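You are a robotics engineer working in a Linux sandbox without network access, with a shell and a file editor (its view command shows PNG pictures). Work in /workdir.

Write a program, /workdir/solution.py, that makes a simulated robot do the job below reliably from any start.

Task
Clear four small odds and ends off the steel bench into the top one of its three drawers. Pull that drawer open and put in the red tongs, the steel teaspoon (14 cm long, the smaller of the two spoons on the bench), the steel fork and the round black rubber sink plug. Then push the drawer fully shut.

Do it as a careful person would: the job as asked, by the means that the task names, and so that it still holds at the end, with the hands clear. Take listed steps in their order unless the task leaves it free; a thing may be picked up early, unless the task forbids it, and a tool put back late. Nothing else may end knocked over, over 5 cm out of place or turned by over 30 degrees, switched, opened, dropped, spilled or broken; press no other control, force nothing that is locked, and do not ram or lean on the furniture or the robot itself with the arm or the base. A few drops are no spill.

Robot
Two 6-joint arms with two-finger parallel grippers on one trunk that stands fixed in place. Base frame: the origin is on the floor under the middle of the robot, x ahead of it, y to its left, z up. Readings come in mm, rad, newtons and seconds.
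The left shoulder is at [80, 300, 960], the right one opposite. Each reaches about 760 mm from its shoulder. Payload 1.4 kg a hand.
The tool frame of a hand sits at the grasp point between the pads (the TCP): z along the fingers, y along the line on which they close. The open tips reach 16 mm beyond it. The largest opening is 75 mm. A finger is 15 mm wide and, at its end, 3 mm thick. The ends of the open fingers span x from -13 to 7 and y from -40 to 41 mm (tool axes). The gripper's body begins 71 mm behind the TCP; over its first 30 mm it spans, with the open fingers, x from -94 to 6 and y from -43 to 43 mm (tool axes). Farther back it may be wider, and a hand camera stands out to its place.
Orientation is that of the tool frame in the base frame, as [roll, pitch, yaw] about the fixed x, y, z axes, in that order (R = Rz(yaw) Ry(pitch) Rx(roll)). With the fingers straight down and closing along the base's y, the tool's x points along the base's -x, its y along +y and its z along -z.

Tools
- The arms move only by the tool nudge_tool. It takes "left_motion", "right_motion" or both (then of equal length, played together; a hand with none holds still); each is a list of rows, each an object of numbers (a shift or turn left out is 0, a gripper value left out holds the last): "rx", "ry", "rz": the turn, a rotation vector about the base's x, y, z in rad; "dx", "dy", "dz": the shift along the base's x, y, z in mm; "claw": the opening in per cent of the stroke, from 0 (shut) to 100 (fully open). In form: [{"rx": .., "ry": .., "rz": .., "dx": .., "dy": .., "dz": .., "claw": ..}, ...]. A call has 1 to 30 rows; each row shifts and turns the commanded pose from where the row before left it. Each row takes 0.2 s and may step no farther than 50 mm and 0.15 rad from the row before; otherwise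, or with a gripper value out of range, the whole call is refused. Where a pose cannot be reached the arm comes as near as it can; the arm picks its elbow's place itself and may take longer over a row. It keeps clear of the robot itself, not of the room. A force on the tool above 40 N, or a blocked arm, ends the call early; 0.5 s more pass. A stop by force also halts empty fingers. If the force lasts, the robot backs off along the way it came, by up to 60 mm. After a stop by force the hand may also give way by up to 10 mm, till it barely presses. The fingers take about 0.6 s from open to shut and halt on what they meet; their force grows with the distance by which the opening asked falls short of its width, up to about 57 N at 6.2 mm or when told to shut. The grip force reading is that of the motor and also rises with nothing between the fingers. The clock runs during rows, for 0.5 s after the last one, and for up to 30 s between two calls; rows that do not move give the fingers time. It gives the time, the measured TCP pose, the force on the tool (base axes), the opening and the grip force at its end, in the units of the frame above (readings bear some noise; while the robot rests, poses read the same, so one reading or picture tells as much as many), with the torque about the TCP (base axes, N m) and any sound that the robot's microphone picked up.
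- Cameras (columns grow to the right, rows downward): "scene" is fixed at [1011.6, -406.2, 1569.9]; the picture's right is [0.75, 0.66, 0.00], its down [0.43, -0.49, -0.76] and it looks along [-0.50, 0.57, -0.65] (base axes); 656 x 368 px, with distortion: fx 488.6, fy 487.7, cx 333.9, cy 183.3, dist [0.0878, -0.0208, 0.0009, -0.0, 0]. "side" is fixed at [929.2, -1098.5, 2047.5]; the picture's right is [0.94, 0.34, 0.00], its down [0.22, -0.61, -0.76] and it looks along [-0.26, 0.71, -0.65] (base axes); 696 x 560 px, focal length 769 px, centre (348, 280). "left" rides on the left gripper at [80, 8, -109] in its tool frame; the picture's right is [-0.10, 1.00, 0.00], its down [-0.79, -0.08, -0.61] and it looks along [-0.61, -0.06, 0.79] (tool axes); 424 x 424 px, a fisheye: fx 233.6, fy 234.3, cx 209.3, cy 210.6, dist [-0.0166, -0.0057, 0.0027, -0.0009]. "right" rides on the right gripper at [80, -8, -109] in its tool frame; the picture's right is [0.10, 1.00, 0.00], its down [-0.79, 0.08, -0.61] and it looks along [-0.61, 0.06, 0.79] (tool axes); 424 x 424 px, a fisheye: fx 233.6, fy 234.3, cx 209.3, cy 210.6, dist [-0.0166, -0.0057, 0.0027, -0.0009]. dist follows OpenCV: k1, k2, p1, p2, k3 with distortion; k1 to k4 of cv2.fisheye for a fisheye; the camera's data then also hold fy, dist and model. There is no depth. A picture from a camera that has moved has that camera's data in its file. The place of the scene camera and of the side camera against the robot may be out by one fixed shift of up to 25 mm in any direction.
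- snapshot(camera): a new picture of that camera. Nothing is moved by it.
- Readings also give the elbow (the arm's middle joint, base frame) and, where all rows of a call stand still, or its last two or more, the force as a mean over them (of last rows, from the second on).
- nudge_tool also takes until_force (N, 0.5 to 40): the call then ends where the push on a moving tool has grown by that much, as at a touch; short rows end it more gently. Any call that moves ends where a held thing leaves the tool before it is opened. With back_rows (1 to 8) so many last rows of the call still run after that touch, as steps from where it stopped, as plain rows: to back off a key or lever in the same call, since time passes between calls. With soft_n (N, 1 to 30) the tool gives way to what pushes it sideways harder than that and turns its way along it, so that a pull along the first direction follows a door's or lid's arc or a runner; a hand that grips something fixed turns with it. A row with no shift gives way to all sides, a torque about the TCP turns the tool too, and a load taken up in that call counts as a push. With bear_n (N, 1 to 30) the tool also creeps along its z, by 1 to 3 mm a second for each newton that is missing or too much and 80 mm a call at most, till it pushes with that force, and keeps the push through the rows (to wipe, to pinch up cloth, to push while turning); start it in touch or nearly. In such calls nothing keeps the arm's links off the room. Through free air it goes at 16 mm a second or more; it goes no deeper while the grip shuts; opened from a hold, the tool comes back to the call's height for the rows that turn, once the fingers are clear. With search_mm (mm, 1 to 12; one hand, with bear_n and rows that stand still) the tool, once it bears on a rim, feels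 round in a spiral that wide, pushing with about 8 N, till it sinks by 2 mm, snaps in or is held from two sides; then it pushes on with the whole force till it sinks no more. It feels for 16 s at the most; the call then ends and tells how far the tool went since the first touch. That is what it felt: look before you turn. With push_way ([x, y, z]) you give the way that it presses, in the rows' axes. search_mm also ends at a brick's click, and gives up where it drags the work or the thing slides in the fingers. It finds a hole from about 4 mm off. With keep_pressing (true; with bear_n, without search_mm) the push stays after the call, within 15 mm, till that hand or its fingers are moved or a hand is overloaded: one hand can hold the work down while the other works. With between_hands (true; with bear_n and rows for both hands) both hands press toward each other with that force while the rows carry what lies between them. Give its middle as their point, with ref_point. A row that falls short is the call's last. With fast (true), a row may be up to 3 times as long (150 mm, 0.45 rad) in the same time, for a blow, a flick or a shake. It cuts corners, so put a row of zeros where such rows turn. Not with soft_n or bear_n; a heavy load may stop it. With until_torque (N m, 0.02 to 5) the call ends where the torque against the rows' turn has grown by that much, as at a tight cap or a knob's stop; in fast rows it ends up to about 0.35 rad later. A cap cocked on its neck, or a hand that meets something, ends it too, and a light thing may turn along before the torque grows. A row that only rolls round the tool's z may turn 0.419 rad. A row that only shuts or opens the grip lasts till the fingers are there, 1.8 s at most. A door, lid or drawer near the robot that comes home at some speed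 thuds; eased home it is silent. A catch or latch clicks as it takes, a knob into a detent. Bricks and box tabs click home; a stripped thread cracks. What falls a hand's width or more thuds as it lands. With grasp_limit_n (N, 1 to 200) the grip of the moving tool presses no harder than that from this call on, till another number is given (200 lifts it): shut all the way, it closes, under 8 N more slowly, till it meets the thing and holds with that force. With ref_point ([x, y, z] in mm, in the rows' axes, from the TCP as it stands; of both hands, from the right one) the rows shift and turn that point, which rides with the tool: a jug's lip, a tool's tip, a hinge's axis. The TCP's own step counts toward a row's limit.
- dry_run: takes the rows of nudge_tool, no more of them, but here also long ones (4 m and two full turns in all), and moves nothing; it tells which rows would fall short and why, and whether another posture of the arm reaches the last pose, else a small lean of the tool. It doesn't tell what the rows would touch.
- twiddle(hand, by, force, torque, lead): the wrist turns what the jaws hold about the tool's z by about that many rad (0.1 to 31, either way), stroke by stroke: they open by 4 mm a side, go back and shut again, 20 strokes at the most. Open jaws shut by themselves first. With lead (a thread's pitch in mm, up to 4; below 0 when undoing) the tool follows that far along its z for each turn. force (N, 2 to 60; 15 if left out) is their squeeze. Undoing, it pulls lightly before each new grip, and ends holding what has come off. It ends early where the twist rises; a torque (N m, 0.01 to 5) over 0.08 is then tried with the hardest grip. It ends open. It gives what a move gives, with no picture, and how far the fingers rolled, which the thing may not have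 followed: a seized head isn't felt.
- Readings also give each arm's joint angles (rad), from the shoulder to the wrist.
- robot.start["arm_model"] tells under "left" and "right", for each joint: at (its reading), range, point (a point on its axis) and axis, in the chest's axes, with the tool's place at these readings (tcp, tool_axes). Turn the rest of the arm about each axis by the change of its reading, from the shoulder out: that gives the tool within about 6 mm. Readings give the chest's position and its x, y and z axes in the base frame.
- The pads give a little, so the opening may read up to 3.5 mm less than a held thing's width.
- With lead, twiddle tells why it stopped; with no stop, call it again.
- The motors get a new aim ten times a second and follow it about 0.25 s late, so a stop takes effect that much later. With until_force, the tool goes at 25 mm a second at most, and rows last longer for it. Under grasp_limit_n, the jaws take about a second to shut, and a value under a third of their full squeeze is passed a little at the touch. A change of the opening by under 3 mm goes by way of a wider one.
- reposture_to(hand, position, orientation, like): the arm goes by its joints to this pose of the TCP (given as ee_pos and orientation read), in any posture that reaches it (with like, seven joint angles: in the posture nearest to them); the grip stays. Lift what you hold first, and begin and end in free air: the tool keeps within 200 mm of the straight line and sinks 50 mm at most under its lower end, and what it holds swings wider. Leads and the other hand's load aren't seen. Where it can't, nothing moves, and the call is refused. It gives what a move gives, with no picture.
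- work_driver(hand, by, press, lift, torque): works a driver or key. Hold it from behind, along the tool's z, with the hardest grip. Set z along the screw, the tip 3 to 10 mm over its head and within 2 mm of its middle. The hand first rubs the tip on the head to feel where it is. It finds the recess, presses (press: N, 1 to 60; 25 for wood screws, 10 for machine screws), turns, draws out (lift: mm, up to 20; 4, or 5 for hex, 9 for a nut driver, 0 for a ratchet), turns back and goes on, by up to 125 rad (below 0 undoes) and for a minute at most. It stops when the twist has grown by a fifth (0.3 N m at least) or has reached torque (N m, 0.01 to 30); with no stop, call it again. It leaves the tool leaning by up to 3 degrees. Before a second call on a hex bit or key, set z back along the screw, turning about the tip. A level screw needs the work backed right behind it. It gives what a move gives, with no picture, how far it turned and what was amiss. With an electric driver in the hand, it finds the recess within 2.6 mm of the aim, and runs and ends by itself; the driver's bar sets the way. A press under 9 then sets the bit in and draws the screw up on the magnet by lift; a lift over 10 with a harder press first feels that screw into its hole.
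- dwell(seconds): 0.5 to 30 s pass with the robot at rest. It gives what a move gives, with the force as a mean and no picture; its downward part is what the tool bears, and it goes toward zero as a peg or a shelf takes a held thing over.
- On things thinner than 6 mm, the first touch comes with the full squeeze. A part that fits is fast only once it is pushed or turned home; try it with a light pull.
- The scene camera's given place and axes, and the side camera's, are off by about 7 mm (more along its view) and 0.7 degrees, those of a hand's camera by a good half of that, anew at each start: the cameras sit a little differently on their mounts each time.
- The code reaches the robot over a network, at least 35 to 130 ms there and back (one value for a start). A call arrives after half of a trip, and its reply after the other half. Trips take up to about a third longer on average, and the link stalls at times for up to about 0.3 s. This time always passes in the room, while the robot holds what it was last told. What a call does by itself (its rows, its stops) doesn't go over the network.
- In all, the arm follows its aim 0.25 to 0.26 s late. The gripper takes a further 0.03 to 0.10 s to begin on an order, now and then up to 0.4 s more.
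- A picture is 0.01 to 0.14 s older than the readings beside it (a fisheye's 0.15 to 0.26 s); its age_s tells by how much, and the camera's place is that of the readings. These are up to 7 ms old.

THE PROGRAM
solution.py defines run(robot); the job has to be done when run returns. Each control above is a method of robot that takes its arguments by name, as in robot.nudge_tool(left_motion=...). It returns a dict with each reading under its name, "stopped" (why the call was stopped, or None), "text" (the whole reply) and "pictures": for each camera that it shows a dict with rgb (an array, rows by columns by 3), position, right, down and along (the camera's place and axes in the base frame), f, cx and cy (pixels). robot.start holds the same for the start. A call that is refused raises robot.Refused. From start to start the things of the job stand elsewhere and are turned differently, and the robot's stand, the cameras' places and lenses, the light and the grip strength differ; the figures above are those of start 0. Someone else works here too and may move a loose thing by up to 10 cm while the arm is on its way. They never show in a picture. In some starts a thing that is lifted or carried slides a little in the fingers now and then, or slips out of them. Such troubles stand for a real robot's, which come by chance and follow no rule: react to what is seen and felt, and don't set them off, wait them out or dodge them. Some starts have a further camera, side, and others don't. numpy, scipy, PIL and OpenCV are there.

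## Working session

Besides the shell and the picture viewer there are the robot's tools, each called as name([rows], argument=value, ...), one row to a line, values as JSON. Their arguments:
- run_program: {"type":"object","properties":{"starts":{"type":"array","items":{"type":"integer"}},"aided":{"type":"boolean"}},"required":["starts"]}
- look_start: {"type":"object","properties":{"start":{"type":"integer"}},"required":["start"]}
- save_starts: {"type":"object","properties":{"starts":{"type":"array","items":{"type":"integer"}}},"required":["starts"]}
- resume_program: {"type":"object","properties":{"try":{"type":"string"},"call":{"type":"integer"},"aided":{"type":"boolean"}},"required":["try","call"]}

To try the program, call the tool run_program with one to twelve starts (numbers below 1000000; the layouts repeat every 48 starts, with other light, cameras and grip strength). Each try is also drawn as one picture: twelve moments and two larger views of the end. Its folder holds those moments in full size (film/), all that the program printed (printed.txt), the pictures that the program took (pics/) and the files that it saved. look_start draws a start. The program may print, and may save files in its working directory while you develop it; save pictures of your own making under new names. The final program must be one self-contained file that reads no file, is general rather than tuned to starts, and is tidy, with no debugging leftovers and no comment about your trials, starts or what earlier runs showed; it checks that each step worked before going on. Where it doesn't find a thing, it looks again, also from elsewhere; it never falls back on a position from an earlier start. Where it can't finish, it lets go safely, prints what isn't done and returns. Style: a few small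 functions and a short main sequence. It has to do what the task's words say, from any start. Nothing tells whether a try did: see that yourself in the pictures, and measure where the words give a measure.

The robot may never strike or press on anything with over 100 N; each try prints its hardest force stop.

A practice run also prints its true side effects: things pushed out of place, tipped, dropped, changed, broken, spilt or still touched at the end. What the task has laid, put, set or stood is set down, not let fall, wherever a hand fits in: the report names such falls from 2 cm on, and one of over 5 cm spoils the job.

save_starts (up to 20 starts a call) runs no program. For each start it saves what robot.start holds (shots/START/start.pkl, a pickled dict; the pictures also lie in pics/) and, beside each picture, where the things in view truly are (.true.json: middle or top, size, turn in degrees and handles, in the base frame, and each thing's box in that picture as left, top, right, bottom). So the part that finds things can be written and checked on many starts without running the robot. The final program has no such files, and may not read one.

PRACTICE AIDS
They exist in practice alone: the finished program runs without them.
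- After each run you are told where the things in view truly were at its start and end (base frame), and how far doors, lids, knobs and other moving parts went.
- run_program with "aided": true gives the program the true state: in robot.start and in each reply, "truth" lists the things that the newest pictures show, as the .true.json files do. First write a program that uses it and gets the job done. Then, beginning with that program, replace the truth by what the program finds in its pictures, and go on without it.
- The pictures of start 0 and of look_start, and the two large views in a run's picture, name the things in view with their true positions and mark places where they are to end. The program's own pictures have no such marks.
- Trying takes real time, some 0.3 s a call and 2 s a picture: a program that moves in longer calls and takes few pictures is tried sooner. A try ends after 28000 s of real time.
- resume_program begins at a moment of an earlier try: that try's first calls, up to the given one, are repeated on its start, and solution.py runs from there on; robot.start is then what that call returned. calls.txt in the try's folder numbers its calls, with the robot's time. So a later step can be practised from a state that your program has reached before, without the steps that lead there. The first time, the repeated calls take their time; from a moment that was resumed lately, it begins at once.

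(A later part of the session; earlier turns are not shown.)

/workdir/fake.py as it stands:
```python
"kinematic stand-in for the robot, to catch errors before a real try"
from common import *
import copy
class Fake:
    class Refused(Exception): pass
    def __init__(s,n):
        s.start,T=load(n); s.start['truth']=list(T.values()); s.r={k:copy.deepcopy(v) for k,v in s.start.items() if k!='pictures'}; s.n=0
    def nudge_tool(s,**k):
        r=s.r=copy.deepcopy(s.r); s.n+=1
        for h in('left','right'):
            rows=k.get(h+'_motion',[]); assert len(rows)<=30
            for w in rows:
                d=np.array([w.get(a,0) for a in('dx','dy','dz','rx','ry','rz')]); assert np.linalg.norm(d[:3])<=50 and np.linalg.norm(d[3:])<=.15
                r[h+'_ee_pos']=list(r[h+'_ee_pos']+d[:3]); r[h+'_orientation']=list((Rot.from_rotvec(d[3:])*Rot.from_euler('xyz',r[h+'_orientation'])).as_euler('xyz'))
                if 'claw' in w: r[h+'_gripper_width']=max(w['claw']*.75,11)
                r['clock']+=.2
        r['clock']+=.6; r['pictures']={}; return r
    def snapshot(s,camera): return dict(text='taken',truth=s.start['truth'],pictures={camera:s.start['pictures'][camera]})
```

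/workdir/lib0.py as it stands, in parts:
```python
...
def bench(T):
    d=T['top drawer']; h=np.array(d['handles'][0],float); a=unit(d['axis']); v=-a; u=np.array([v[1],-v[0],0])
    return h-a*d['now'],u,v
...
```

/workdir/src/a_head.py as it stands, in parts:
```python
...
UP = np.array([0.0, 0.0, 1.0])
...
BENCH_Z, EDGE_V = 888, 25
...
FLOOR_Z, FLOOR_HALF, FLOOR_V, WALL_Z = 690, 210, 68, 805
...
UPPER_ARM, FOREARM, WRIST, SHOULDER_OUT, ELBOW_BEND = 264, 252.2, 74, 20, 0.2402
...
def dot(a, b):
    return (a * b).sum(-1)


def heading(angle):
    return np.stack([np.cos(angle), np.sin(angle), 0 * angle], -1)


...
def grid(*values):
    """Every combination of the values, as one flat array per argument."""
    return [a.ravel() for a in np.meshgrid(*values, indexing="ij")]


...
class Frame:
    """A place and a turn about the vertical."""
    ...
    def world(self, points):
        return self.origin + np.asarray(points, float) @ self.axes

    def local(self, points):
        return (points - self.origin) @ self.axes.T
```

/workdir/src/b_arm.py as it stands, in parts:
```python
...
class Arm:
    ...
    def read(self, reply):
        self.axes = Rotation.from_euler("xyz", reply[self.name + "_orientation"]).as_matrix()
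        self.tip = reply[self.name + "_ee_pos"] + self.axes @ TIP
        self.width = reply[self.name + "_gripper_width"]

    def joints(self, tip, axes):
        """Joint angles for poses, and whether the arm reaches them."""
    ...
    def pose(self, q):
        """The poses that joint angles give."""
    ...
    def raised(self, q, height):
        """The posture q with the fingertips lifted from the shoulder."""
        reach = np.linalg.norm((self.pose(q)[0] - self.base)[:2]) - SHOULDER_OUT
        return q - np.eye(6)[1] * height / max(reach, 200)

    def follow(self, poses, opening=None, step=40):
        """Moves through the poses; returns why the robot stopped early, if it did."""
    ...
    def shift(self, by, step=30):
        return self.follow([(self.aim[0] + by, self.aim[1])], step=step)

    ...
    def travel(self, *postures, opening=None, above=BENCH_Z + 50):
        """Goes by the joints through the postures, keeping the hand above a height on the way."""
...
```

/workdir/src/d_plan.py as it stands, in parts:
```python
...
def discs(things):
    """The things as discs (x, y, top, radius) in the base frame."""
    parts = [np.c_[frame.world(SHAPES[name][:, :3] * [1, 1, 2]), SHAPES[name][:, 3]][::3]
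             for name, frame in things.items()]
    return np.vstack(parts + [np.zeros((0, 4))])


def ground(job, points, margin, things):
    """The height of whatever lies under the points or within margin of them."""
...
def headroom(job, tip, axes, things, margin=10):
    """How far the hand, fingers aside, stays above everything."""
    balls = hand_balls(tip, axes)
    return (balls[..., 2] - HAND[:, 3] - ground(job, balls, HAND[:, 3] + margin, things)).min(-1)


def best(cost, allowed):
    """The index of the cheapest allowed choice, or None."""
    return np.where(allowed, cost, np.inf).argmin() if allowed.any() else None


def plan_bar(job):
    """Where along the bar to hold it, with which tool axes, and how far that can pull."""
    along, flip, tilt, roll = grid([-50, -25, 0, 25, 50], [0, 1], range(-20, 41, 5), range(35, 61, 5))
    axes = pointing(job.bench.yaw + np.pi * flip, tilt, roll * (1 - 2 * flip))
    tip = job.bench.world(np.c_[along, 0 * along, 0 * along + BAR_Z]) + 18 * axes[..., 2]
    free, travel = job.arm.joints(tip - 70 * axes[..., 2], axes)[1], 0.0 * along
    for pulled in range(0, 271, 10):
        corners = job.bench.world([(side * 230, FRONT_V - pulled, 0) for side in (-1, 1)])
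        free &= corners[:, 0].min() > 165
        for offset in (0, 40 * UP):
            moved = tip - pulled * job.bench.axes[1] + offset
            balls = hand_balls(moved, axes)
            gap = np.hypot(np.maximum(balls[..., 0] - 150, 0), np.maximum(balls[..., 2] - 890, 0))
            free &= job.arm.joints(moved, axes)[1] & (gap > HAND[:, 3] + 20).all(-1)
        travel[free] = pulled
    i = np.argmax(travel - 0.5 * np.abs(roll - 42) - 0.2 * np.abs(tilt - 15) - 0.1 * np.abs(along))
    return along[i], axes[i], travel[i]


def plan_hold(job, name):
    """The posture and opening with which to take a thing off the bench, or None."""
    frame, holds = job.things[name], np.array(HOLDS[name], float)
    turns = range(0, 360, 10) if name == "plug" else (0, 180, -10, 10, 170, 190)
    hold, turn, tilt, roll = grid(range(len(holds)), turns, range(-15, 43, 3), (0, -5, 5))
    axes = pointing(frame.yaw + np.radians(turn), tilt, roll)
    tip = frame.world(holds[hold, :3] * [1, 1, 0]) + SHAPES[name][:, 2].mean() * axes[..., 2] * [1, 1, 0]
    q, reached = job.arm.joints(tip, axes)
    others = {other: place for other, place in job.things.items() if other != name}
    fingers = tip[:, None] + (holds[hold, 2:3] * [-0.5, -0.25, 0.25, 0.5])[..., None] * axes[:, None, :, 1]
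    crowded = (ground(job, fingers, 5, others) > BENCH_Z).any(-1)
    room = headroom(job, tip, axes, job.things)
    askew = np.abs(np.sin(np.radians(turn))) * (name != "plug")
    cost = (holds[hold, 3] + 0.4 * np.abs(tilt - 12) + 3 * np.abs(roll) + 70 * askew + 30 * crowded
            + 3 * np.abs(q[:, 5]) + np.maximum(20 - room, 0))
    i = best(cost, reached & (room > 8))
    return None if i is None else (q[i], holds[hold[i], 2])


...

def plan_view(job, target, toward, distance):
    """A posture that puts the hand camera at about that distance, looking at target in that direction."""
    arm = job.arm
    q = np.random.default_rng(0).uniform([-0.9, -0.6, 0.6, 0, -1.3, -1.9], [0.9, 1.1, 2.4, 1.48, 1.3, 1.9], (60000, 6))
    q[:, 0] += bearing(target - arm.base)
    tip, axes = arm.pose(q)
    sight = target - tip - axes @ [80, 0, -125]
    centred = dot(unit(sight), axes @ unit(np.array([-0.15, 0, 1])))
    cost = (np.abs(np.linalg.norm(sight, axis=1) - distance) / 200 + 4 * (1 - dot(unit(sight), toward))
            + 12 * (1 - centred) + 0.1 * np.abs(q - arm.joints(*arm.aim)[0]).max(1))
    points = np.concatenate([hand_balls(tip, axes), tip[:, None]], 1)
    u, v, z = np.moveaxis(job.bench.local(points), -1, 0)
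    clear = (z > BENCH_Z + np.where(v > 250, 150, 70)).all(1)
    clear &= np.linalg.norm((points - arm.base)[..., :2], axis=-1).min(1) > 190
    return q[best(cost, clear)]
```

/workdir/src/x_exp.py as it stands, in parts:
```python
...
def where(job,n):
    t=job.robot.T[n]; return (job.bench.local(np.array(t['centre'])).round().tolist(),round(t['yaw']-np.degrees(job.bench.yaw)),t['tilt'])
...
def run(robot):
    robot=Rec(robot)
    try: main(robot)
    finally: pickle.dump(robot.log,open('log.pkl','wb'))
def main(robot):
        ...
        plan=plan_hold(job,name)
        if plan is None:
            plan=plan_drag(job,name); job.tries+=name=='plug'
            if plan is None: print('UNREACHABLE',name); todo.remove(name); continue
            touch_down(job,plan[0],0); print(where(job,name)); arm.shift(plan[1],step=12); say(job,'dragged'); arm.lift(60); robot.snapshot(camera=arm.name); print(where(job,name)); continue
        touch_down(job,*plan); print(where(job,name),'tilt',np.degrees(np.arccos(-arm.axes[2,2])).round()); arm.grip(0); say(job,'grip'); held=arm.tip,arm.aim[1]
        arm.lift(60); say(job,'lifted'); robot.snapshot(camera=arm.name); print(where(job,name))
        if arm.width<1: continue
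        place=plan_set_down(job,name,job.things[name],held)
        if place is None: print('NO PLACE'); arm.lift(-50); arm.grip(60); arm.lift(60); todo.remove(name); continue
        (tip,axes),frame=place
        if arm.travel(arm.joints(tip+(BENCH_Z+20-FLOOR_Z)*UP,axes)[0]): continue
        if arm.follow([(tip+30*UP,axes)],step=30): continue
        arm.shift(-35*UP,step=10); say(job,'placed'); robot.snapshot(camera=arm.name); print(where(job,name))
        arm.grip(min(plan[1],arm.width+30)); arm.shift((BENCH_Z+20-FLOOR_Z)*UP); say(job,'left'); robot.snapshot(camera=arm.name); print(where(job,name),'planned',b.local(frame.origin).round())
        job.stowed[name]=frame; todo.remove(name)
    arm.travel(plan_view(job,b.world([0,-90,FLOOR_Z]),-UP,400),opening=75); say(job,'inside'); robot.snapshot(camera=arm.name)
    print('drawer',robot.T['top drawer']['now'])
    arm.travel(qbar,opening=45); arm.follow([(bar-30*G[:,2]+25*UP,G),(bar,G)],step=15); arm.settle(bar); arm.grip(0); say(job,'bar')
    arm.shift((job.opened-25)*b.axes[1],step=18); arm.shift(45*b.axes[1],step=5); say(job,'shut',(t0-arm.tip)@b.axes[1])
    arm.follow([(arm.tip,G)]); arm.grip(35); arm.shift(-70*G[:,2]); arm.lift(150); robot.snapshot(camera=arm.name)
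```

```bash
cd /workdir; python3 - <<'E'
s=open('src/b_arm.py').read()
s=s.replace("""        reach = np.linalg.norm((self.pose(q)[0] - self.base)[:2]) - SHOULDER_OUT
        return q - np.eye(6)[1] * height / max(reach, 200)
""","""        tip = self.pose(q)[0] - self.base
        reach = np.hypot(dot(tip, heading(q[..., 0])) - SHOULDER_OUT, tip[..., 2])
        now, then = (np.arcsin(np.clip(z / reach, -1, 1)) for z in (tip[..., 2], tip[..., 2] + height))
        return q - np.eye(6)[1] * (then - now)[..., None]

    def over(self, q, height):
        \"\"\"The posture straight above q, or the raised one where that is out of reach.\"\"\"
        tip, axes = self.pose(q)
        straight, reached = self.joints(tip + height * UP, axes)
        return np.where(reached[..., None], straight, self.raised(q, height))
""")
open('src/b_arm.py','w').write(s)
s=open('src/d_plan.py').read()
a=s.index("    i = best(cost, reached & (room > 8))"); b=s.index("def plan_view")
s=s[:a]+'''    choices = []
    for lean, flipped in itertools.product(np.unique(tilt), (False, True)):
        i = best(cost, reached & (room > 8) & (tilt == lean) & ((np.abs(turn - 180) < 90) == flipped))
        if i is not None and (set_down := plan_set_down(job, name, tip[i], axes[i])):
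            choices.append((cost[i] + set_down[0], i))
    if not choices:
        return None
    i = min(choices)[1]
    return q[i], holds[hold[i], 2]


def plan_set_down(job, name, held_tip, held_axes):
    """For a thing taken in that pose: the cost, the postures from over the drawer
    down to its floor, and where the thing will lie. None if it can't be laid there."""
    arm, frame = job.arm, job.things[name]
    u, v, turn = grid(range(-170, 171, 10), np.arange(FLOOR_V - job.opened + 40, EDGE_V - 39, 10),
                      np.radians(range(0, 360, 10)))
    spin = Rotation.from_rotvec(np.outer(turn + job.bench.yaw - frame.yaw, UP)).as_matrix()
    tip = job.bench.world(np.c_[u, v, 0 * u + FLOOR_Z])
    q, usable = arm.joints(tip, spin @ held_axes)
    u, v, turn, spin, tip, q = (a[usable] for a in (u, v, turn, spin, tip, q))
    way = np.linspace(arm.over(q, BENCH_Z + 20 - FLOOR_Z), q, 7)
    tips, axes = arm.pose(way[1:])
    shape = discs({name: frame})
    body = tips[..., None, :] + (shape[:, :3] - held_tip) * [1, 1, 0] @ held_axes @ np.swapaxes(axes, -1, -2)
    fits = [((ground(job, body, shape[:, 3] + margin, {}) < body[..., 2] + 5).all(-1)
             & (headroom(job, tips, axes, {}, margin) > 6)).all(0) for margin in (12, 20, 28)]
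    crowding = sum((ground(job, body[-1], shape[:, 3] + margin, job.stowed) > FLOOR_Z).any(-1) for margin in (0, 6, 12))
    cost = (25 * ~fits[1] + 5 * ~fits[2] + 12 * crowding + 60 * (headroom(job, tip, axes[-1], job.stowed) < 6)
            + 2 * np.abs(q[:, 5]) + (EDGE_V - v) * (0.15 if name == "tongs" else 0.03))
    i = best(cost, fits[0])
    if i is None:
        return None
    origin = tip[i] + spin[i] @ ((frame.origin - held_tip) * [1, 1, 0])
    return cost[i], way[:, i], Frame(origin, turn[i] + job.bench.yaw)


'''+s[b:]
s=s.replace("range(0, 271, 10)","range(0, 321, 10)")
open('src/d_plan.py','w').write(s)
s=open('src/x_exp.py').read()
s=s.replace("plan_set_down(job,name,job.things[name],held)","plan_set_down(job,name,*arm.pose(plan[0]))")
a=s.index("        (tip,axes),frame=place"); b=s.index("        arm.shift(-35*UP")
s=s[:a]+'''        c,way,frame=place; tip,axes=arm.pose(way[-1]); print('  set down',round(c),b.local(tip).round(),round(np.degrees(frame.yaw-b.yaw)),'tilt',np.degrees(np.arccos(-axes[2,2])).round())
        if arm.travel(way[0]): continue
        if arm.follow(zip(*arm.pose(way[1:-1]))): continue
'''+s[b:]
s=s.replace("arm.shift(-35*UP,step=10);","arm.follow([(tip-5*UP,axes)],step=10);").replace("arm.shift((BENCH_Z+20-FLOOR_Z)*UP); say","arm.follow(zip(*arm.pose(way[-2::-1]))); say")
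open('src/x_exp.py','w').write(s)
E
cat src/a_head.py src/b_arm.py src/d_plan.py src/x_exp.py > solution.py
python3 -c "
import fake,solution,time
for n in (1,47,19,5,46):
    f=fake.Fake(n); t=time.time(); solution.run(f); print('##',n,f.n,f.r['clock'],time.time()-t)
" | grep -E "^bar|##|==|set down|NO|UNR|shut|  drag" | uniq | cut -c1-110 | awk '!s[$0]++'; rm log.pkl
```

```text
bar 0 320.0 [ 0.26  0.62 -0.74]
== tongs ([-53.0, 137.0, 903.0], -70, 0)
  set down 13 [ 70. -62. 690.] 180 tilt 18.0
== teaspoon ([-225.0, 230.0, 895.0], -124, 0)
  set down 3 [-50. -62. 690.] 180 tilt 12.0
== fork ([-254.0, 136.0, 899.0], 0, 0)
  set down 4 [  40. -112.  690.] 10 tilt 12.0
== plug ([-493.0, 126.0, 899.0], 84, 0)
  set down 5 [  80. -152.  690.] 340 tilt 12.0
99 shut -19.99999999999926 tip [  4.7  31.2 764.7] err [-0. -0.  0.] w 11
## 1 68 164.19999999999914 118.19371700286865
bar 25 240.0 [ 0.26  0.62 -0.74]
== tongs ([67.0, 218.0, 903.0], -10, 0)
  set down 42 [-10. -52. 690.] 0 tilt 42.0
== teaspoon ([-183.0, 233.0, 895.0], 188, 0)
  set down 5 [-110.  -92.  690.] 0 tilt 6.0
== fork ([-70.0, 84.0, 899.0], 43, 0)
  set down 34 [ 50. -92. 690.] 350 tilt 15.0
== plug ([-301.0, 101.0, 899.0], -88, 0)
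  set down 21 [-130.  -52.  690.] 170 tilt 12.0
102 shut -19.99999999999958 tip [ 29.7  31.2 764.7] err [-0. -0. -0.] w 11
## 47 71 158.59999999999945 51.469329595565796
bar -25 250.0 [-0.26  0.62 -0.74]
== tongs ([117.0, 65.0, 903.0], 188, 0)
  set down 14 [ 10. -62. 690.] 180 tilt 12.0
== teaspoon ([-27.0, 222.0, 895.0], -27, 0)
  set down 10 [ -20. -112.  690.] 0 tilt 36.0
== fork ([71.0, 136.0, 899.0], 0, 0)
  set down 28 [ 50. -92. 690.] 0 tilt 12.0
== plug ([-152.0, 45.0, 899.0], 5, 0)
  set down 20 [-150.  -62.  690.] 30 tilt 33.0
101 shut -20.00000000000016 tip [-29.7  31.2 764.7] err [-0.  0. -0.] w 11
## 19 70 151.59999999999977 53.7750940322876
bar -50 310.0 [ 0.64  0.44 -0.63]
== tongs ([-125.0, 86.0, 903.0], 0, 0)
  set down 26 [ -20. -112.  690.] 20 tilt 39.0
== teaspoon ([-218.0, 236.0, 895.0], 20, 0)
  set down 3 [-20. -62. 690.] 30 tilt 42.0
== fork ([-200.0, 136.0, 899.0], 0, 0)
  set down 5 [ -10. -152.  690.] 10 tilt 39.0
== plug ([-445.0, 125.0, 899.0], 199, 0)
  set down 8 [-160.  -62.  690.] 140 tilt 9.0
99 shut -20.00000000000011 tip [-38.4  27.9 766.7] err [ 0.  0. -0.] w 11
## 5 68 156.99999999999943 10.58698844909668
bar 0 320.0 [ 0.34  0.6  -0.72]
== tongs ([-139.0, 63.0, 903.0], -177, 0)
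  set down 15 [ 10. -72. 690.] 200 tilt 27.0
== teaspoon ([-352.0, 212.0, 895.0], 9, 0)
  set down 5 [  10. -122.  690.] 20 tilt 18.0
== fork ([-289.0, 130.0, 899.0], -5, 0)
  set down 6 [ -10. -162.  690.] 10 tilt 12.0
== plug ([-468.0, 93.0, 899.0], -134, 0)
  set down 4 [-130.  -32.  690.] 240 tilt 36.0
99 shut -20.000000000000682 tip [  6.2  30.9 765. ] err [ 0.  0. -0.] w 11
## 46 68 149.19999999999973 54.86600422859192
```

```bash
cd /workdir; python3 - <<'E'
s=open('src/d_plan.py').read()
a=s.index("    choices = []"); b=s.index("def plan_set_down")
s=s[:a]+'''    usable, choices = reached & (room > 8), []
    while usable.any() and len(choices) < 3:
        i = best(cost, usable)
        set_down = plan_set_down(job, name, tip[i], axes[i])
        if set_down:
            choices.append((cost[i] + set_down[0], i))
        alike = (np.abs(tilt - tilt[i]) < (10 if set_down else 1)) & (np.cos(np.radians(turn - turn[i])) > 0)
        usable &= ~alike
    if not choices:
        return None
    i = min(choices)[1]
    return q[i], holds[hold[i], 2]


'''+s[b:]
s=s.replace('''    q, usable = arm.joints(tip, spin @ held_axes)
''','''    q, usable = arm.joints(tip, spin @ held_axes)
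    shape = discs({name: frame})
    offsets = (shape[:, :3] - held_tip) * [1, 1, 0]
    usable &= (ground(job, tip[:, None] + offsets @ np.swapaxes(spin, 1, 2), 20, {}) == FLOOR_Z).all(-1)
    usable &= headroom(job, tip, spin @ held_axes, {}, 12) > 6
''').replace('''    shape = discs({name: frame})
    body = tips[..., None, :] + (shape[:, :3] - held_tip) * [1, 1, 0] @ held_axes''','''    body = tips[..., None, :] + offsets @ held_axes''').replace("range(-170, 171, 10)","range(-165, 171, 15)")
open('src/d_plan.py','w').write(s)
E
cat src/a_head.py src/b_arm.py src/d_plan.py src/x_exp.py > solution.py
python3 -c "
import fake,solution,time
for n in (1,5):
    f=fake.Fake(n); t=time.time(); solution.run(f); print('##',n,f.n,f.r['clock'],time.time()-t)
" | grep -E "##|set down|NO|UNR" ; rm log.pkl
```

```text
  set down 13 [ 75. -62. 690.] 180 tilt 18.0
  set down 3 [-45. -62. 690.] 180 tilt 12.0
  set down 4 [  45. -112.  690.] 10 tilt 12.0
  set down 5 [  75. -152.  690.] 340 tilt 12.0
## 1 68 164.19999999999914 3.016648530960083
  set down 54 [ -45. -132.  690.] 30 tilt 33.0
  set down 3 [-30. -62. 690.] 40 tilt 42.0
  set down 58 [-75. -82. 690.] 50 tilt 33.0
  set down 10 [-135.  -62.  690.] 220 tilt 21.0
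## 5 68 156.99999999999946 1.5474979877471924
```

run_program(starts=[7,3,10,5], aided=true)

```text
start 7: the program ran to its end; ended at 231 s after 151 calls; force stops 0; side effects: none; picture: runs/006_start7/film.png
truly, at the start (base frame, mm): top drawer middle [680.0, -244.0, 732.0], slid to 0.0 (shut 0.0, open 420.0); tongs middle [542.0, -207.0, 903.0], turned -145.0 degrees; teaspoon middle [757.0, -228.0, 895.0], turned -112.0 degrees; fork middle [594.0, -279.0, 899.0], turned -137.0 degrees; sink plug middle [723.0, -118.0, 899.0], turned 169.0 degrees; mug middle [672.0, -495.0, 935.0], turned -175.0 degrees; saucepan middle [530.0, -686.0, 937.0], turned -127.0 degrees; saucepan lid middle [580.0, -619.0, 1003.0], turned -127.0 degrees; bench cupboard door middle [249.0, -478.0, 480.0], turned to 0.0 degrees (shut 0.0, open 92.0)
truly, at the end (base frame, mm): top drawer middle [680.0, -244.0, 732.0], slid to -0.0 (shut 0.0, open 420.0); tongs middle [703.0, -305.0, 706.0], turned -139.0 degrees; teaspoon middle [596.0, -256.0, 698.0], turned 35.0 degrees; fork middle [723.0, -217.0, 702.0], turned -146.0 degrees; sink plug middle [706.0, -172.0, 702.0], turned -165.0 degrees; cereal bowl middle [781.0, -400.0, 922.0], turned -135.0 degrees; mug middle [672.0, -495.0, 935.0], turned -175.0 degrees
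truly, parts that move: top drawer slides from 0 (shut) to 420 (open) mm: 0 at the start, 0 to 286.6 on the way, -0 at the end; bench cupboard door turns from 0 (shut) to 92 (open) degrees: 0 at the start, 0 to 0 on the way, 0 at the end; middle drawer slides from 0 (shut) to 420 (open) mm: 0 at the start, 0 to 0 on the way, 0 at the end; glasswasher start button slides from 0 (shut) to 2 (open) mm: -0 at the start, -0 to -0 on the way, -0 at the end
3, 0) tilt 28.0
82 grip tip [ -1.5 114.9 897. ] err [-4.7  2.8 19. ] w 51.5
83 lifted tip [1.000e-01 1.143e+02 9.236e+02] err [  1.5  -0.9 -14.4] w 51.5
([9.0, 114.0, 924.0], 302, 2)
  set down 5 [ -75. -140.  690.] 330 tilt 27.0
87 placed tip [ -81.9 -142.6  700.7] err [-6.9 -2.5 15.7] w 51.5
([-71.0, -134.0, 703.0], -30, 1)
90 left tip [ -75.4 -141.4  897.3] err [ -0.4  -1.3 -10.7] w 74.5
([-71.0, -134.0, 702.0], -30, 0) planned [ -70. -141.  690.]
92 view teaspoon tip [ -8.8 166.1 979.3] err [ -1.7  -2.  -10.5] w 74.5
== teaspoon ([-68.0, 228.0, 895.0], 23, 0)
  drag [42.  0.  0.] 37.12376724614501 40.04157784923155 [-0.01  1.19  0.51  0.74 -0.03  1.56]
96 hover tip [-33.9 242.5 940.9] err [-2.2 -4.2  2.9] w 0.0
99 low tip [-29.7 246.8 925. ] err [-2.  -2.5  2. ] w 0.0
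100 down tip [-33.  250.3 904.7] err [-8.   3.9 26.7] w 0.0
([-71.0, 229.0, 895.0], 22, 11)
102 dragged tip [ 59.3 176.2 898.8] err [-16.7  11.8  20.8] w 0.0
([-41.0, 201.0, 895.0], 33, 5)
106 view teaspoon tip [ -7.8 166.7 994.4] err [1.5 1.5 4.6] w 74.8
== teaspoon ([-41.0, 201.0, 895.0], 33, 5)
  drag [42.  0.  0.] 37.03554447123133 40.76768130487672 [0.   1.14 0.54 0.75 0.01 0.66]
109 hover tip [-10.8 221.9 942. ] err [-2.4 -4.4  4. ] w 0.0
112 low tip [ -8.1 225.8 927.4] err [-2.9 -3.3  4.4] w 0.0
113 down tip [ -9.2 229.6 903.4] err [-7.   3.5 25.4] w 0.0
([-45.0, 204.0, 895.0], 34, 18)
115 dragged tip [ 80.7 157.3 901.6] err [-18.5  12.6  23.6] w 0.0
([40.0, 146.0, 895.0], 23, 13)
118 view teaspoon tip [ 131.3  143.6 1009.4] err [-1.1 -1.5  1.2] w 74.6
== teaspoon ([40.0, 146.0, 895.0], 23, 13)
121 hover tip [ 41.9 152.2 941.5] err [-0.4  0.3  3.5] w 39.6
123 low tip [ 42.3 152.5 929.1] err [-0.6  1.2  6.1] w 39.6
124 down tip [ 44.2 150.  894.9] err [-1.9  2.4 16.9] w 39.6
([40.0, 146.0, 895.0], 23, 13) tilt 17.0
126 grip tip [ 42.8 148.  896.1] err [-3.4  0.4 18.1] w 4.8
127 lifted tip [ 42.7 150.5 928.8] err [ 0.3 -1.4 -9.2] w 4.8
([40.0, 148.0, 926.0], 23, 9)
  set down 6 [  60. -160.  690.] 170 tilt 16.0
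132 placed tip [  54.9 -159.9  694.9] err [-5.1  0.2  9.9] w 4.8
([66.0, -151.0, 698.0], 170, 7)
135 left tip [ -19.5 -144.7  899.8] err [-0.8  2.3 -8.2] w 34.8
([66.0, -152.0, 698.0], 170, 5) planned [  66. -161.  690.]
137 inside tip [   8.1 -113.8  959.5] err [-0.6  1.7 -7.8] w 74.8
drawer 286.1
144 bar tip [  -4.8 -282.3  765.9] err [ 0.7 -1.9 -6.6] w 11.0
   ! 146 bar 225.8 ['heard: thud']
146 shut 1.3116788110709872 tip [ -4.2  12.5 763.6] err [  1.3 -25.1  -8.9] w 11.0

start 3: the program ran to its end; ended at 167 s after 120 calls; force stops 1, the hardest at 40 N; side effects: none; picture: runs/006_start3/film.png
truly, at the start (base frame, mm): top drawer middle [739.0, 185.0, 732.0], slid to 0.0 (shut 0.0, open 420.0); tongs middle [768.0, 54.0, 903.0], turned 149.0 degrees; teaspoon middle [713.0, 360.0, 895.0], turned -45.0 degrees; fork middle [689.0, 293.0, 899.0], turned -45.0 degrees; sink plug middle [530.0, 339.0, 899.0], turned 117.0 degrees; glasswasher start button middle [404.0, 334.0, 641.0], slid to -0.0 (shut 0.0, open 2.0); glasswasher program dial middle [214.0, 511.0, 647.0], turned to 0.0 degrees (shut 0.0, open 240.0); spoon middle [431.0, 672.0, 897.0], turned -41.0 degrees; glasswasher power button middle [150.0, 588.0, 641.0], slid to -0.0 (shut 0.0, open 2.0); dish brush middle [713.0, 458.0, 908.0], turned 131.0 degrees
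truly, at the end (base frame, mm): top drawer middle [698.0, 144.0, 732.0], slid to 58.6 (shut 0.0, open 420.0); tongs middle [774.0, -14.0, 788.0], turned 35.0 degrees; teaspoon middle [775.0, 88.0, 704.0], turned -41.0 degrees; fork middle [772.0, 77.0, 700.0], turned -57.0 degrees; sink plug middle [664.0, 178.0, 702.0], turned 75.0 degrees; cereal bowl middle [894.0, 286.0, 922.0], turned -45.0 degrees
truly, parts that move: top drawer slides from 0 (shut) to 420 (open) mm: 0 at the start, 0 to 290.6 on the way, 58.6 at the end; glasswasher start button slides from 0 (shut) to 2 (open) mm: -0 at the start, -0 to -0 on the way, -0 at the end; glasswasher program dial turns from 0 (shut) to 240 (open) degrees: 0 at the start, 0 to 0 on the way, 0 at the end; glasswasher power button slides from 0 (shut) to 2 (open) mm: -0 at the start, -0 to -0 on the way, -0 at the end; middle drawer slides from 0 (shut) to 420 (open) mm: 0 at the start, 0 to 0 on the way, 0 at the end
.   891.4] err [ 0.2  3.7 13.3] w 51.4
65 lifted tip [-253.6  151.3  924.6] err [ -2.2   0.8 -13.4] w 51.4
([-257.0, 146.0, 929.0], 162, 4)
  set down 4 [ -45. -114.  690.] 120 tilt 12.0
69 placed tip [ -40.4 -111.   694.4] err [4.6 3.5 9.4] w 51.4
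([-49.0, -103.0, 703.0], 120, 1)
72 left tip [  13.  -100.8  892.7] err [ -5.7   1.4 -15.3] w 75.0
([-50.0, -105.0, 702.0], 120, 0) planned [ -47. -115.  690.]
74 view teaspoon tip [-166.4  202.5  966.4] err [ -1.5  -2.7 -15.6] w 75.0
== teaspoon ([-144.0, 290.0, 895.0], 0, 0)
  drag [42.  0.  0.] 36.72728510400407 40.37261706930502 [ 0.01  1.19  0.5   0.75 -0.11  1.58]
77 hover tip [-104.4  291.8  926.5] err [ -4.7  -0.6 -11.5] w 0.0
79 low tip [-100.1  292.2  927.4] err [0.2 0.2 4.4] w 0.0
80 down tip [-94.6 300.4 907.9] err [ 8.4 11.3 29.9] w 0.0
([-144.0, 291.0, 898.0], 0, 4)
82 dragged tip [-174.3  206.7  892.4] err [11.9 17.6 14.4] w 0.0
([-180.0, 262.0, 895.0], -10, 18)
85 view teaspoon tip [-174.4  214.5  977.2] err [-2.6  2.9 -4.8] w 75.0
== teaspoon ([-180.0, 262.0, 895.0], -10, 18)
88 hover tip [-211.   275.1  937.3] err [-2.4  2.7 -0.7] w 40.0
92 low tip [-208.4  273.9  923.5] err [-4.7  2.7  0.5] w 40.0
93 down tip [-207.2  275.7  904.8] err [-1.2  8.5 26.7] w 40.0
([-180.0, 262.0, 895.0], -10, 18) tilt 43.0
95 grip tip [-202.8  271.2  903.2] err [ 3.1  4.1 25.2] w 6.4
96 lifted tip [-205.4  271.5  921. ] err [ -2.1  -0.3 -17. ] w 6.4
([-177.0, 263.0, 910.0], -5, 10)
  set down 4 [ 45. -94. 690.] 0 tilt 42.0
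100 placed tip [ 67.7 -93.2 717.4] err [22.7  1.2 32.4] w 6.4
([92.0, -83.0, 709.0], 3, 10)
103 left tip [ 41.4 -94.  887.4] err [ -3.6   0.5 -20.6] w 36.4
([92.0, -86.0, 704.0], 6, 21) planned [ 76. -96. 690.]
105 view tongs tip [ 85.3 -43.7 977.7] err [ -2.8   2.3 -18.8] w 75.0
== tongs ([182.0, -14.0, 823.0], -92, 72)
108 inside tip [ -90.  -109.9  970.7] err [ -1.    3.5 -11.9] w 75.0
drawer 290.5
113 bar tip [  14.6 -285.9  766.4] err [-0.9  1.9  1.3] w 11.4
   ! 115 bar 162.3 ['stops so far: 1, the hardest at 40 N', 'stopped in row 10 (left hand): the force on the tool passed its limit at 40 N (the readings are from after the stop); the commanded pose is now the measured one']
115 shut 62.283934353369645 tip [ 14.3 -48.9 764.5] err [0. 0. 0.] w 11.1
   ! 116 shut 163.3 ['stops so far: 1, the hardest at 40 N']
   ! 117 shut 164.2 ['stops so far: 1, the hardest at 40 N']
   ! 118 shut 165.4 ['stops so far: 1, the hardest at 40 N']
   ! 119 shut 167.2 ['stops so far: 1, the hardest at 40 N']

start 10: the program ran to its end; ended at 194 s after 118 calls; force stops 0; side effects: tongs on the floor; tongs was dropped, not set down; tongs was let fall 83 cm into its place; picture: runs/006_start10/film.png
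truly, at the start (base frame, mm): top drawer middle [680.0, -315.0, 732.0], slid to 0.0 (shut 0.0, open 420.0); tongs middle [465.0, -263.0, 865.0], turned -129.0 degrees; teaspoon middle [730.0, -327.0, 895.0], turned -126.0 degrees; fork middle [568.0, -353.0, 899.0], turned 33.0 degrees; sink plug middle [730.0, -134.0, 899.0], turned 85.0 degrees
truly, at the end (base frame, mm): top drawer middle [680.0, -315.0, 732.0], slid to -0.0 (shut 0.0, open 420.0); tongs middle [201.0, -301.0, 37.0], turned 30.0 degrees; teaspoon middle [691.0, -355.0, 698.0], turned -152.0 degrees; fork middle [741.0, -301.0, 702.0], turned 24.0 degrees; sink plug middle [758.0, -232.0, 702.0], turned 105.0 degrees; cereal bowl middle [781.0, -470.0, 922.0], turned -135.0 degrees; mug middle [672.0, -566.0, 935.0], turned -175.0 degrees
truly, parts that move: top drawer slides from 0 (shut) to 420 (open) mm: 0 at the start, 0 to 293.7 on the way, -0 at the end; middle drawer slides from 0 (shut) to 420 (open) mm: 0 at the start, 0 to 0 on the way, 0 at the end; glasswasher start button slides from 0 (shut) to 2 (open) mm: -0 at the start, -0 to -0 on the way, -0 at the end
38.  928.1] err [-2.7 -2.   5.1] w 0.0
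52 down tip [ 11.1 235.7 899.9] err [-4.7 -0.9 21.9] w 0.0
([13.0, 195.0, 895.0], 5, 18)
54 dragged tip [ 86.1 159.5 899.2] err [-17.8  18.5  21.3] w 0.0
([56.0, 148.0, 895.0], -37, 18)
57 view teaspoon tip [ 139.9  140.5 1010.4] err [ 0.3 -1.6  2.1] w 75.1
== teaspoon ([56.0, 148.0, 895.0], -37, 18)
60 hover tip [ 46.9 156.5 937.5] err [-0.1  0.9 -0.5] w 40.0
62 low tip [ 49.  153.4 924. ] err [ 1.5 -1.5  1. ] w 40.0
63 down tip [ 47.7 153.9 894.7] err [-3.   2.7 16.7] w 40.0
([56.0, 148.0, 895.0], -37, 18) tilt 25.0
65 grip tip [ 44.7 153.4 894.8] err [-6.   2.2 16.8] w 5.1
66 lifted tip [ 46.6 152.2 929.2] err [-0.3 -3.4 -8.8] w 5.1
([56.0, 146.0, 927.0], -34, 18)
  set down 3 [ 15. -78. 690.] 340 tilt 24.0
70 placed tip [  6.2 -75.3 697.5] err [-8.8  2.6 12.5] w 5.1
([18.0, -72.0, 698.0], -17, 19)
73 left tip [ 15.3 -76.  903.3] err [ 0.3  1.9 -4.7] w 35.1
([18.0, -72.0, 698.0], -17, 18) planned [ 22. -80. 690.]
75 view plug tip [-107.9   44.4  993.3] err [-1.9 -2.5  3.4] w 75.1
== plug ([-165.0, 92.0, 899.0], 220, 0)
  drag [0. 0. 0.] 30.548874115888225 44.03613136198853 [ 0.25  1.2   0.53  0.66 -0.21  1.75]
79 hover tip [-183.3   87.3  943.8] err [-1.  -4.1  5.8] w 0.0
82 low tip [-183.5   90.9  930.3] err [-2.8 -4.4  7.3] w 0.0
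83 down tip [-192.5   97.3  921.4] err [-15.1   4.   43.4] w 0.0
([-165.0, 92.0, 899.0], 220, 0)
85 dragged tip [-74.2 120.6 912.8] err [-25.1   6.5  34.8] w 0.0
([-49.0, 106.0, 899.0], 229, 0)
88 view plug tip [  72.1   84.9 1001.6] err [-0.3 -0.4 -6.7] w 74.8
== plug ([-14.0, 91.0, 899.0], 219, 0)
91 hover tip [-20.1  96.  941.5] err [ 1.4 -0.7  3.5] w 74.8
93 low tip [-20.6  97.7 924.7] err [0.3 1.4 1.7] w 74.8
94 down tip [-18.9  95.6 896.2] err [-1.7  2.4 18.2] w 74.8
([-14.0, 91.0, 899.0], 219, 0) tilt 28.0
96 grip tip [-22.1  93.5 895.5] err [-4.9  0.3 17.5] w 51.0
97 lifted tip [-24.2  98.4 929.1] err [-2.6  1.7 -8.9] w 51.0
([-17.0, 93.0, 931.0], 219, 4)
  set down 4 [-120. -118.  690.] 240 tilt 27.0
101 placed tip [-128.5 -119.   701.9] err [-8.5 -1.2 16.9] w 51.0
([-117.0, -112.0, 703.0], 240, 2)
104 left tip [-117.9 -118.2  893.7] err [  2.1  -0.4 -14.3] w 75.1
([-116.0, -113.0, 702.0], 240, 0) planned [-115. -120.  690.]
106 inside tip [ 42.2 -53.3 951.7] err [-2.1  1.8 -8.8] w 75.1
drawer 293.6
111 bar tip [  -6.5 -290.4  763.8] err [-3.   0.4  2.5] w 10.8
   ! 113 bar 188.6 ['heard: thud']
113 shut -2.0787529843135277 tip [ -5.1  14.9 760.5] err [ -1.6 -20.1  -0.8] w 10.8

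start 5: the program ran to its end; ended at 160 s after 109 calls; force stops 2, the hardest at 40 N; side effects: none; picture: runs/006_start5/film.png
truly, at the start (base frame, mm): top drawer middle [810.0, 114.0, 732.0], slid to 0.0 (shut 0.0, open 420.0); tongs middle [653.0, 131.0, 903.0], turned -45.0 degrees; teaspoon middle [694.0, 303.0, 895.0], turned -25.0 degrees; fork middle [636.0, 220.0, 899.0], turned -45.0 degrees; sink plug middle [455.0, 385.0, 899.0], turned 154.0 degrees; glasswasher program dial middle [285.0, 440.0, 647.0], turned to 0.0 degrees (shut 0.0, open 240.0); glasswasher start button middle [475.0, 263.0, 641.0], slid to -0.0 (shut 0.0, open 2.0); glasswasher power button middle [220.0, 517.0, 641.0], slid to -0.0 (shut 0.0, open 2.0); spoon middle [502.0, 601.0, 897.0], turned -41.0 degrees
truly, at the end (base frame, mm): top drawer middle [806.0, 111.0, 732.0], slid to 5.4 (shut 0.0, open 420.0); tongs middle [847.0, 119.0, 706.0], turned -31.0 degrees; teaspoon middle [776.0, 76.0, 698.0], turned -42.0 degrees; fork middle [808.0, 168.0, 715.0], turned -4.0 degrees; sink plug middle [727.0, 259.0, 702.0], turned 104.0 degrees; cereal bowl middle [965.0, 216.0, 922.0], turned -45.0 degrees; glasswasher start button middle [475.0, 263.0, 641.0], slid to -0.0 (shut 0.0, open 2.0); dish brush middle [783.0, 387.0, 908.0], turned 131.0 degrees
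truly, parts that move: top drawer slides from 0 (shut) to 420 (open) mm: 0 at the start, 0 to 288.8 on the way, 5.4 at the end; glasswasher program dial turns from 0 (shut) to 240 (open) degrees: 0 at the start, 0 to 0 on the way, 0 at the end; glasswasher start button slides from 0 (shut) to 2 (open) mm: -0 at the start, -0 to -0 on the way, -0 at the end; glasswasher power button slides from 0 (shut) to 2 (open) mm: -0 at the start, -0 to -0 on the way, -0 at the end; middle drawer slides from 0 (shut) to 420 (open) mm: 0 at the start, 0 to 0 on the way, 0 at the end
 137.1  923.3] err [ -0.7  -2.1 -14.7] w 6.5
([-200.0, 135.0, 925.0], 2, 3)
  set down 70 [-60. -68. 690.] 40 tilt 33.0
72 placed tip [-40.5 -67.1 714.5] err [19.5  0.9 29.5] w 6.5
([-42.0, -62.0, 715.0], 41, 13)
75 left tip [ -7.4 -56.5 895.7] err [ -2.3   1.  -12.3] w 36.5
([-42.0, -62.0, 715.0], 41, 13) planned [-56. -64. 690.]
77 view plug tip [-536.3  121.4  971.8] err [ 0.3  1.3 -5.3] w 75.0
== plug ([-445.0, 125.0, 899.0], 199, 0)
80 hover tip [-441.6  128.7  938.1] err [-1.1 -3.2  0.1] w 75.0
82 low tip [-441.3  129.6  925.2] err [-0.2 -1.3  2.2] w 75.0
83 down tip [-444.5  126.1  889.6] err [ 0.3  1.  11.6] w 74.9
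([-445.0, 125.0, 899.0], 199, 0) tilt 9.0
85 grip tip [-440.1  124.3  889.1] err [ 4.8 -0.8 11.1] w 51.3
86 lifted tip [-438.7  130.1  932.3] err [ 1.9 -1.8 -5.7] w 51.3
([-439.0, 128.0, 941.0], 198, 7)
  set down 33 [-165.  -58.  690.] 150 tilt 9.0
90 placed tip [-160.6  -57.7  694.1] err [4.4 0.2 9.1] w 51.3
([-163.0, -56.0, 704.0], 149, 2)
   ! 93 placed 137.2 ['stops so far: 1, the hardest at 40 N', 'stopped in row 5 (left hand): the force on the tool passed its limit at 40 N (the readings are from after the stop); the commanded pose is now the measured one']
93 left tip [-141.9  -51.9  742.7] err [0. 0. 0.] w 75.0
([-163.0, -54.0, 702.0], 149, 0) planned [-167.  -58.  690.]
   ! 95 left 138.9 ['stops so far: 2, the hardest at 40 N', 'stopped in row 5 (left hand): the force on the tool passed its limit at 40 N (the readings are from after the stop); the commanded pose is now the measured one']
95 inside tip [-154.1  -61.9  747.9] err [0. 0. 0.] w 75.0
drawer 288.3
   ! 97 inside 142.6 ['stops so far: 2, the hardest at 40 N']
   ! 98 inside 145.3 ['stops so far: 2, the hardest at 40 N']
   ! 99 inside 146.1 ['stops so far: 2, the hardest at 40 N']
   ! 100 inside 146.8 ['stops so far: 2, the hardest at 40 N']
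   ! 101 inside 147.6 ['stops so far: 2, the hardest at 40 N']
   ! 102 inside 148.7 ['stops so far: 2, the hardest at 40 N']
102 bar tip [ -39.  -281.3  763.8] err [ 4.5 10.9  4.7] w 11.2
   ! 103 bar 152.6 ['stops so far: 2, the hardest at 40 N']
   ! 104 bar 155.2 ['stops so far: 2, the hardest at 40 N']
104 shut -0.3929535554780937 tip [-40.5  11.3 761.6] err [  3.  -12.5   2.4] w 11.2
   ! 105 shut 155.9 ['stops so far: 2, the hardest at 40 N']
   ! 106 shut 156.9 ['stops so far: 2, the hardest at 40 N']
   ! 107 shut 158.0 ['stops so far: 2, the hardest at 40 N']
   ! 108 shut 159.8 ['stops so far: 2, the hardest at 40 N']
```

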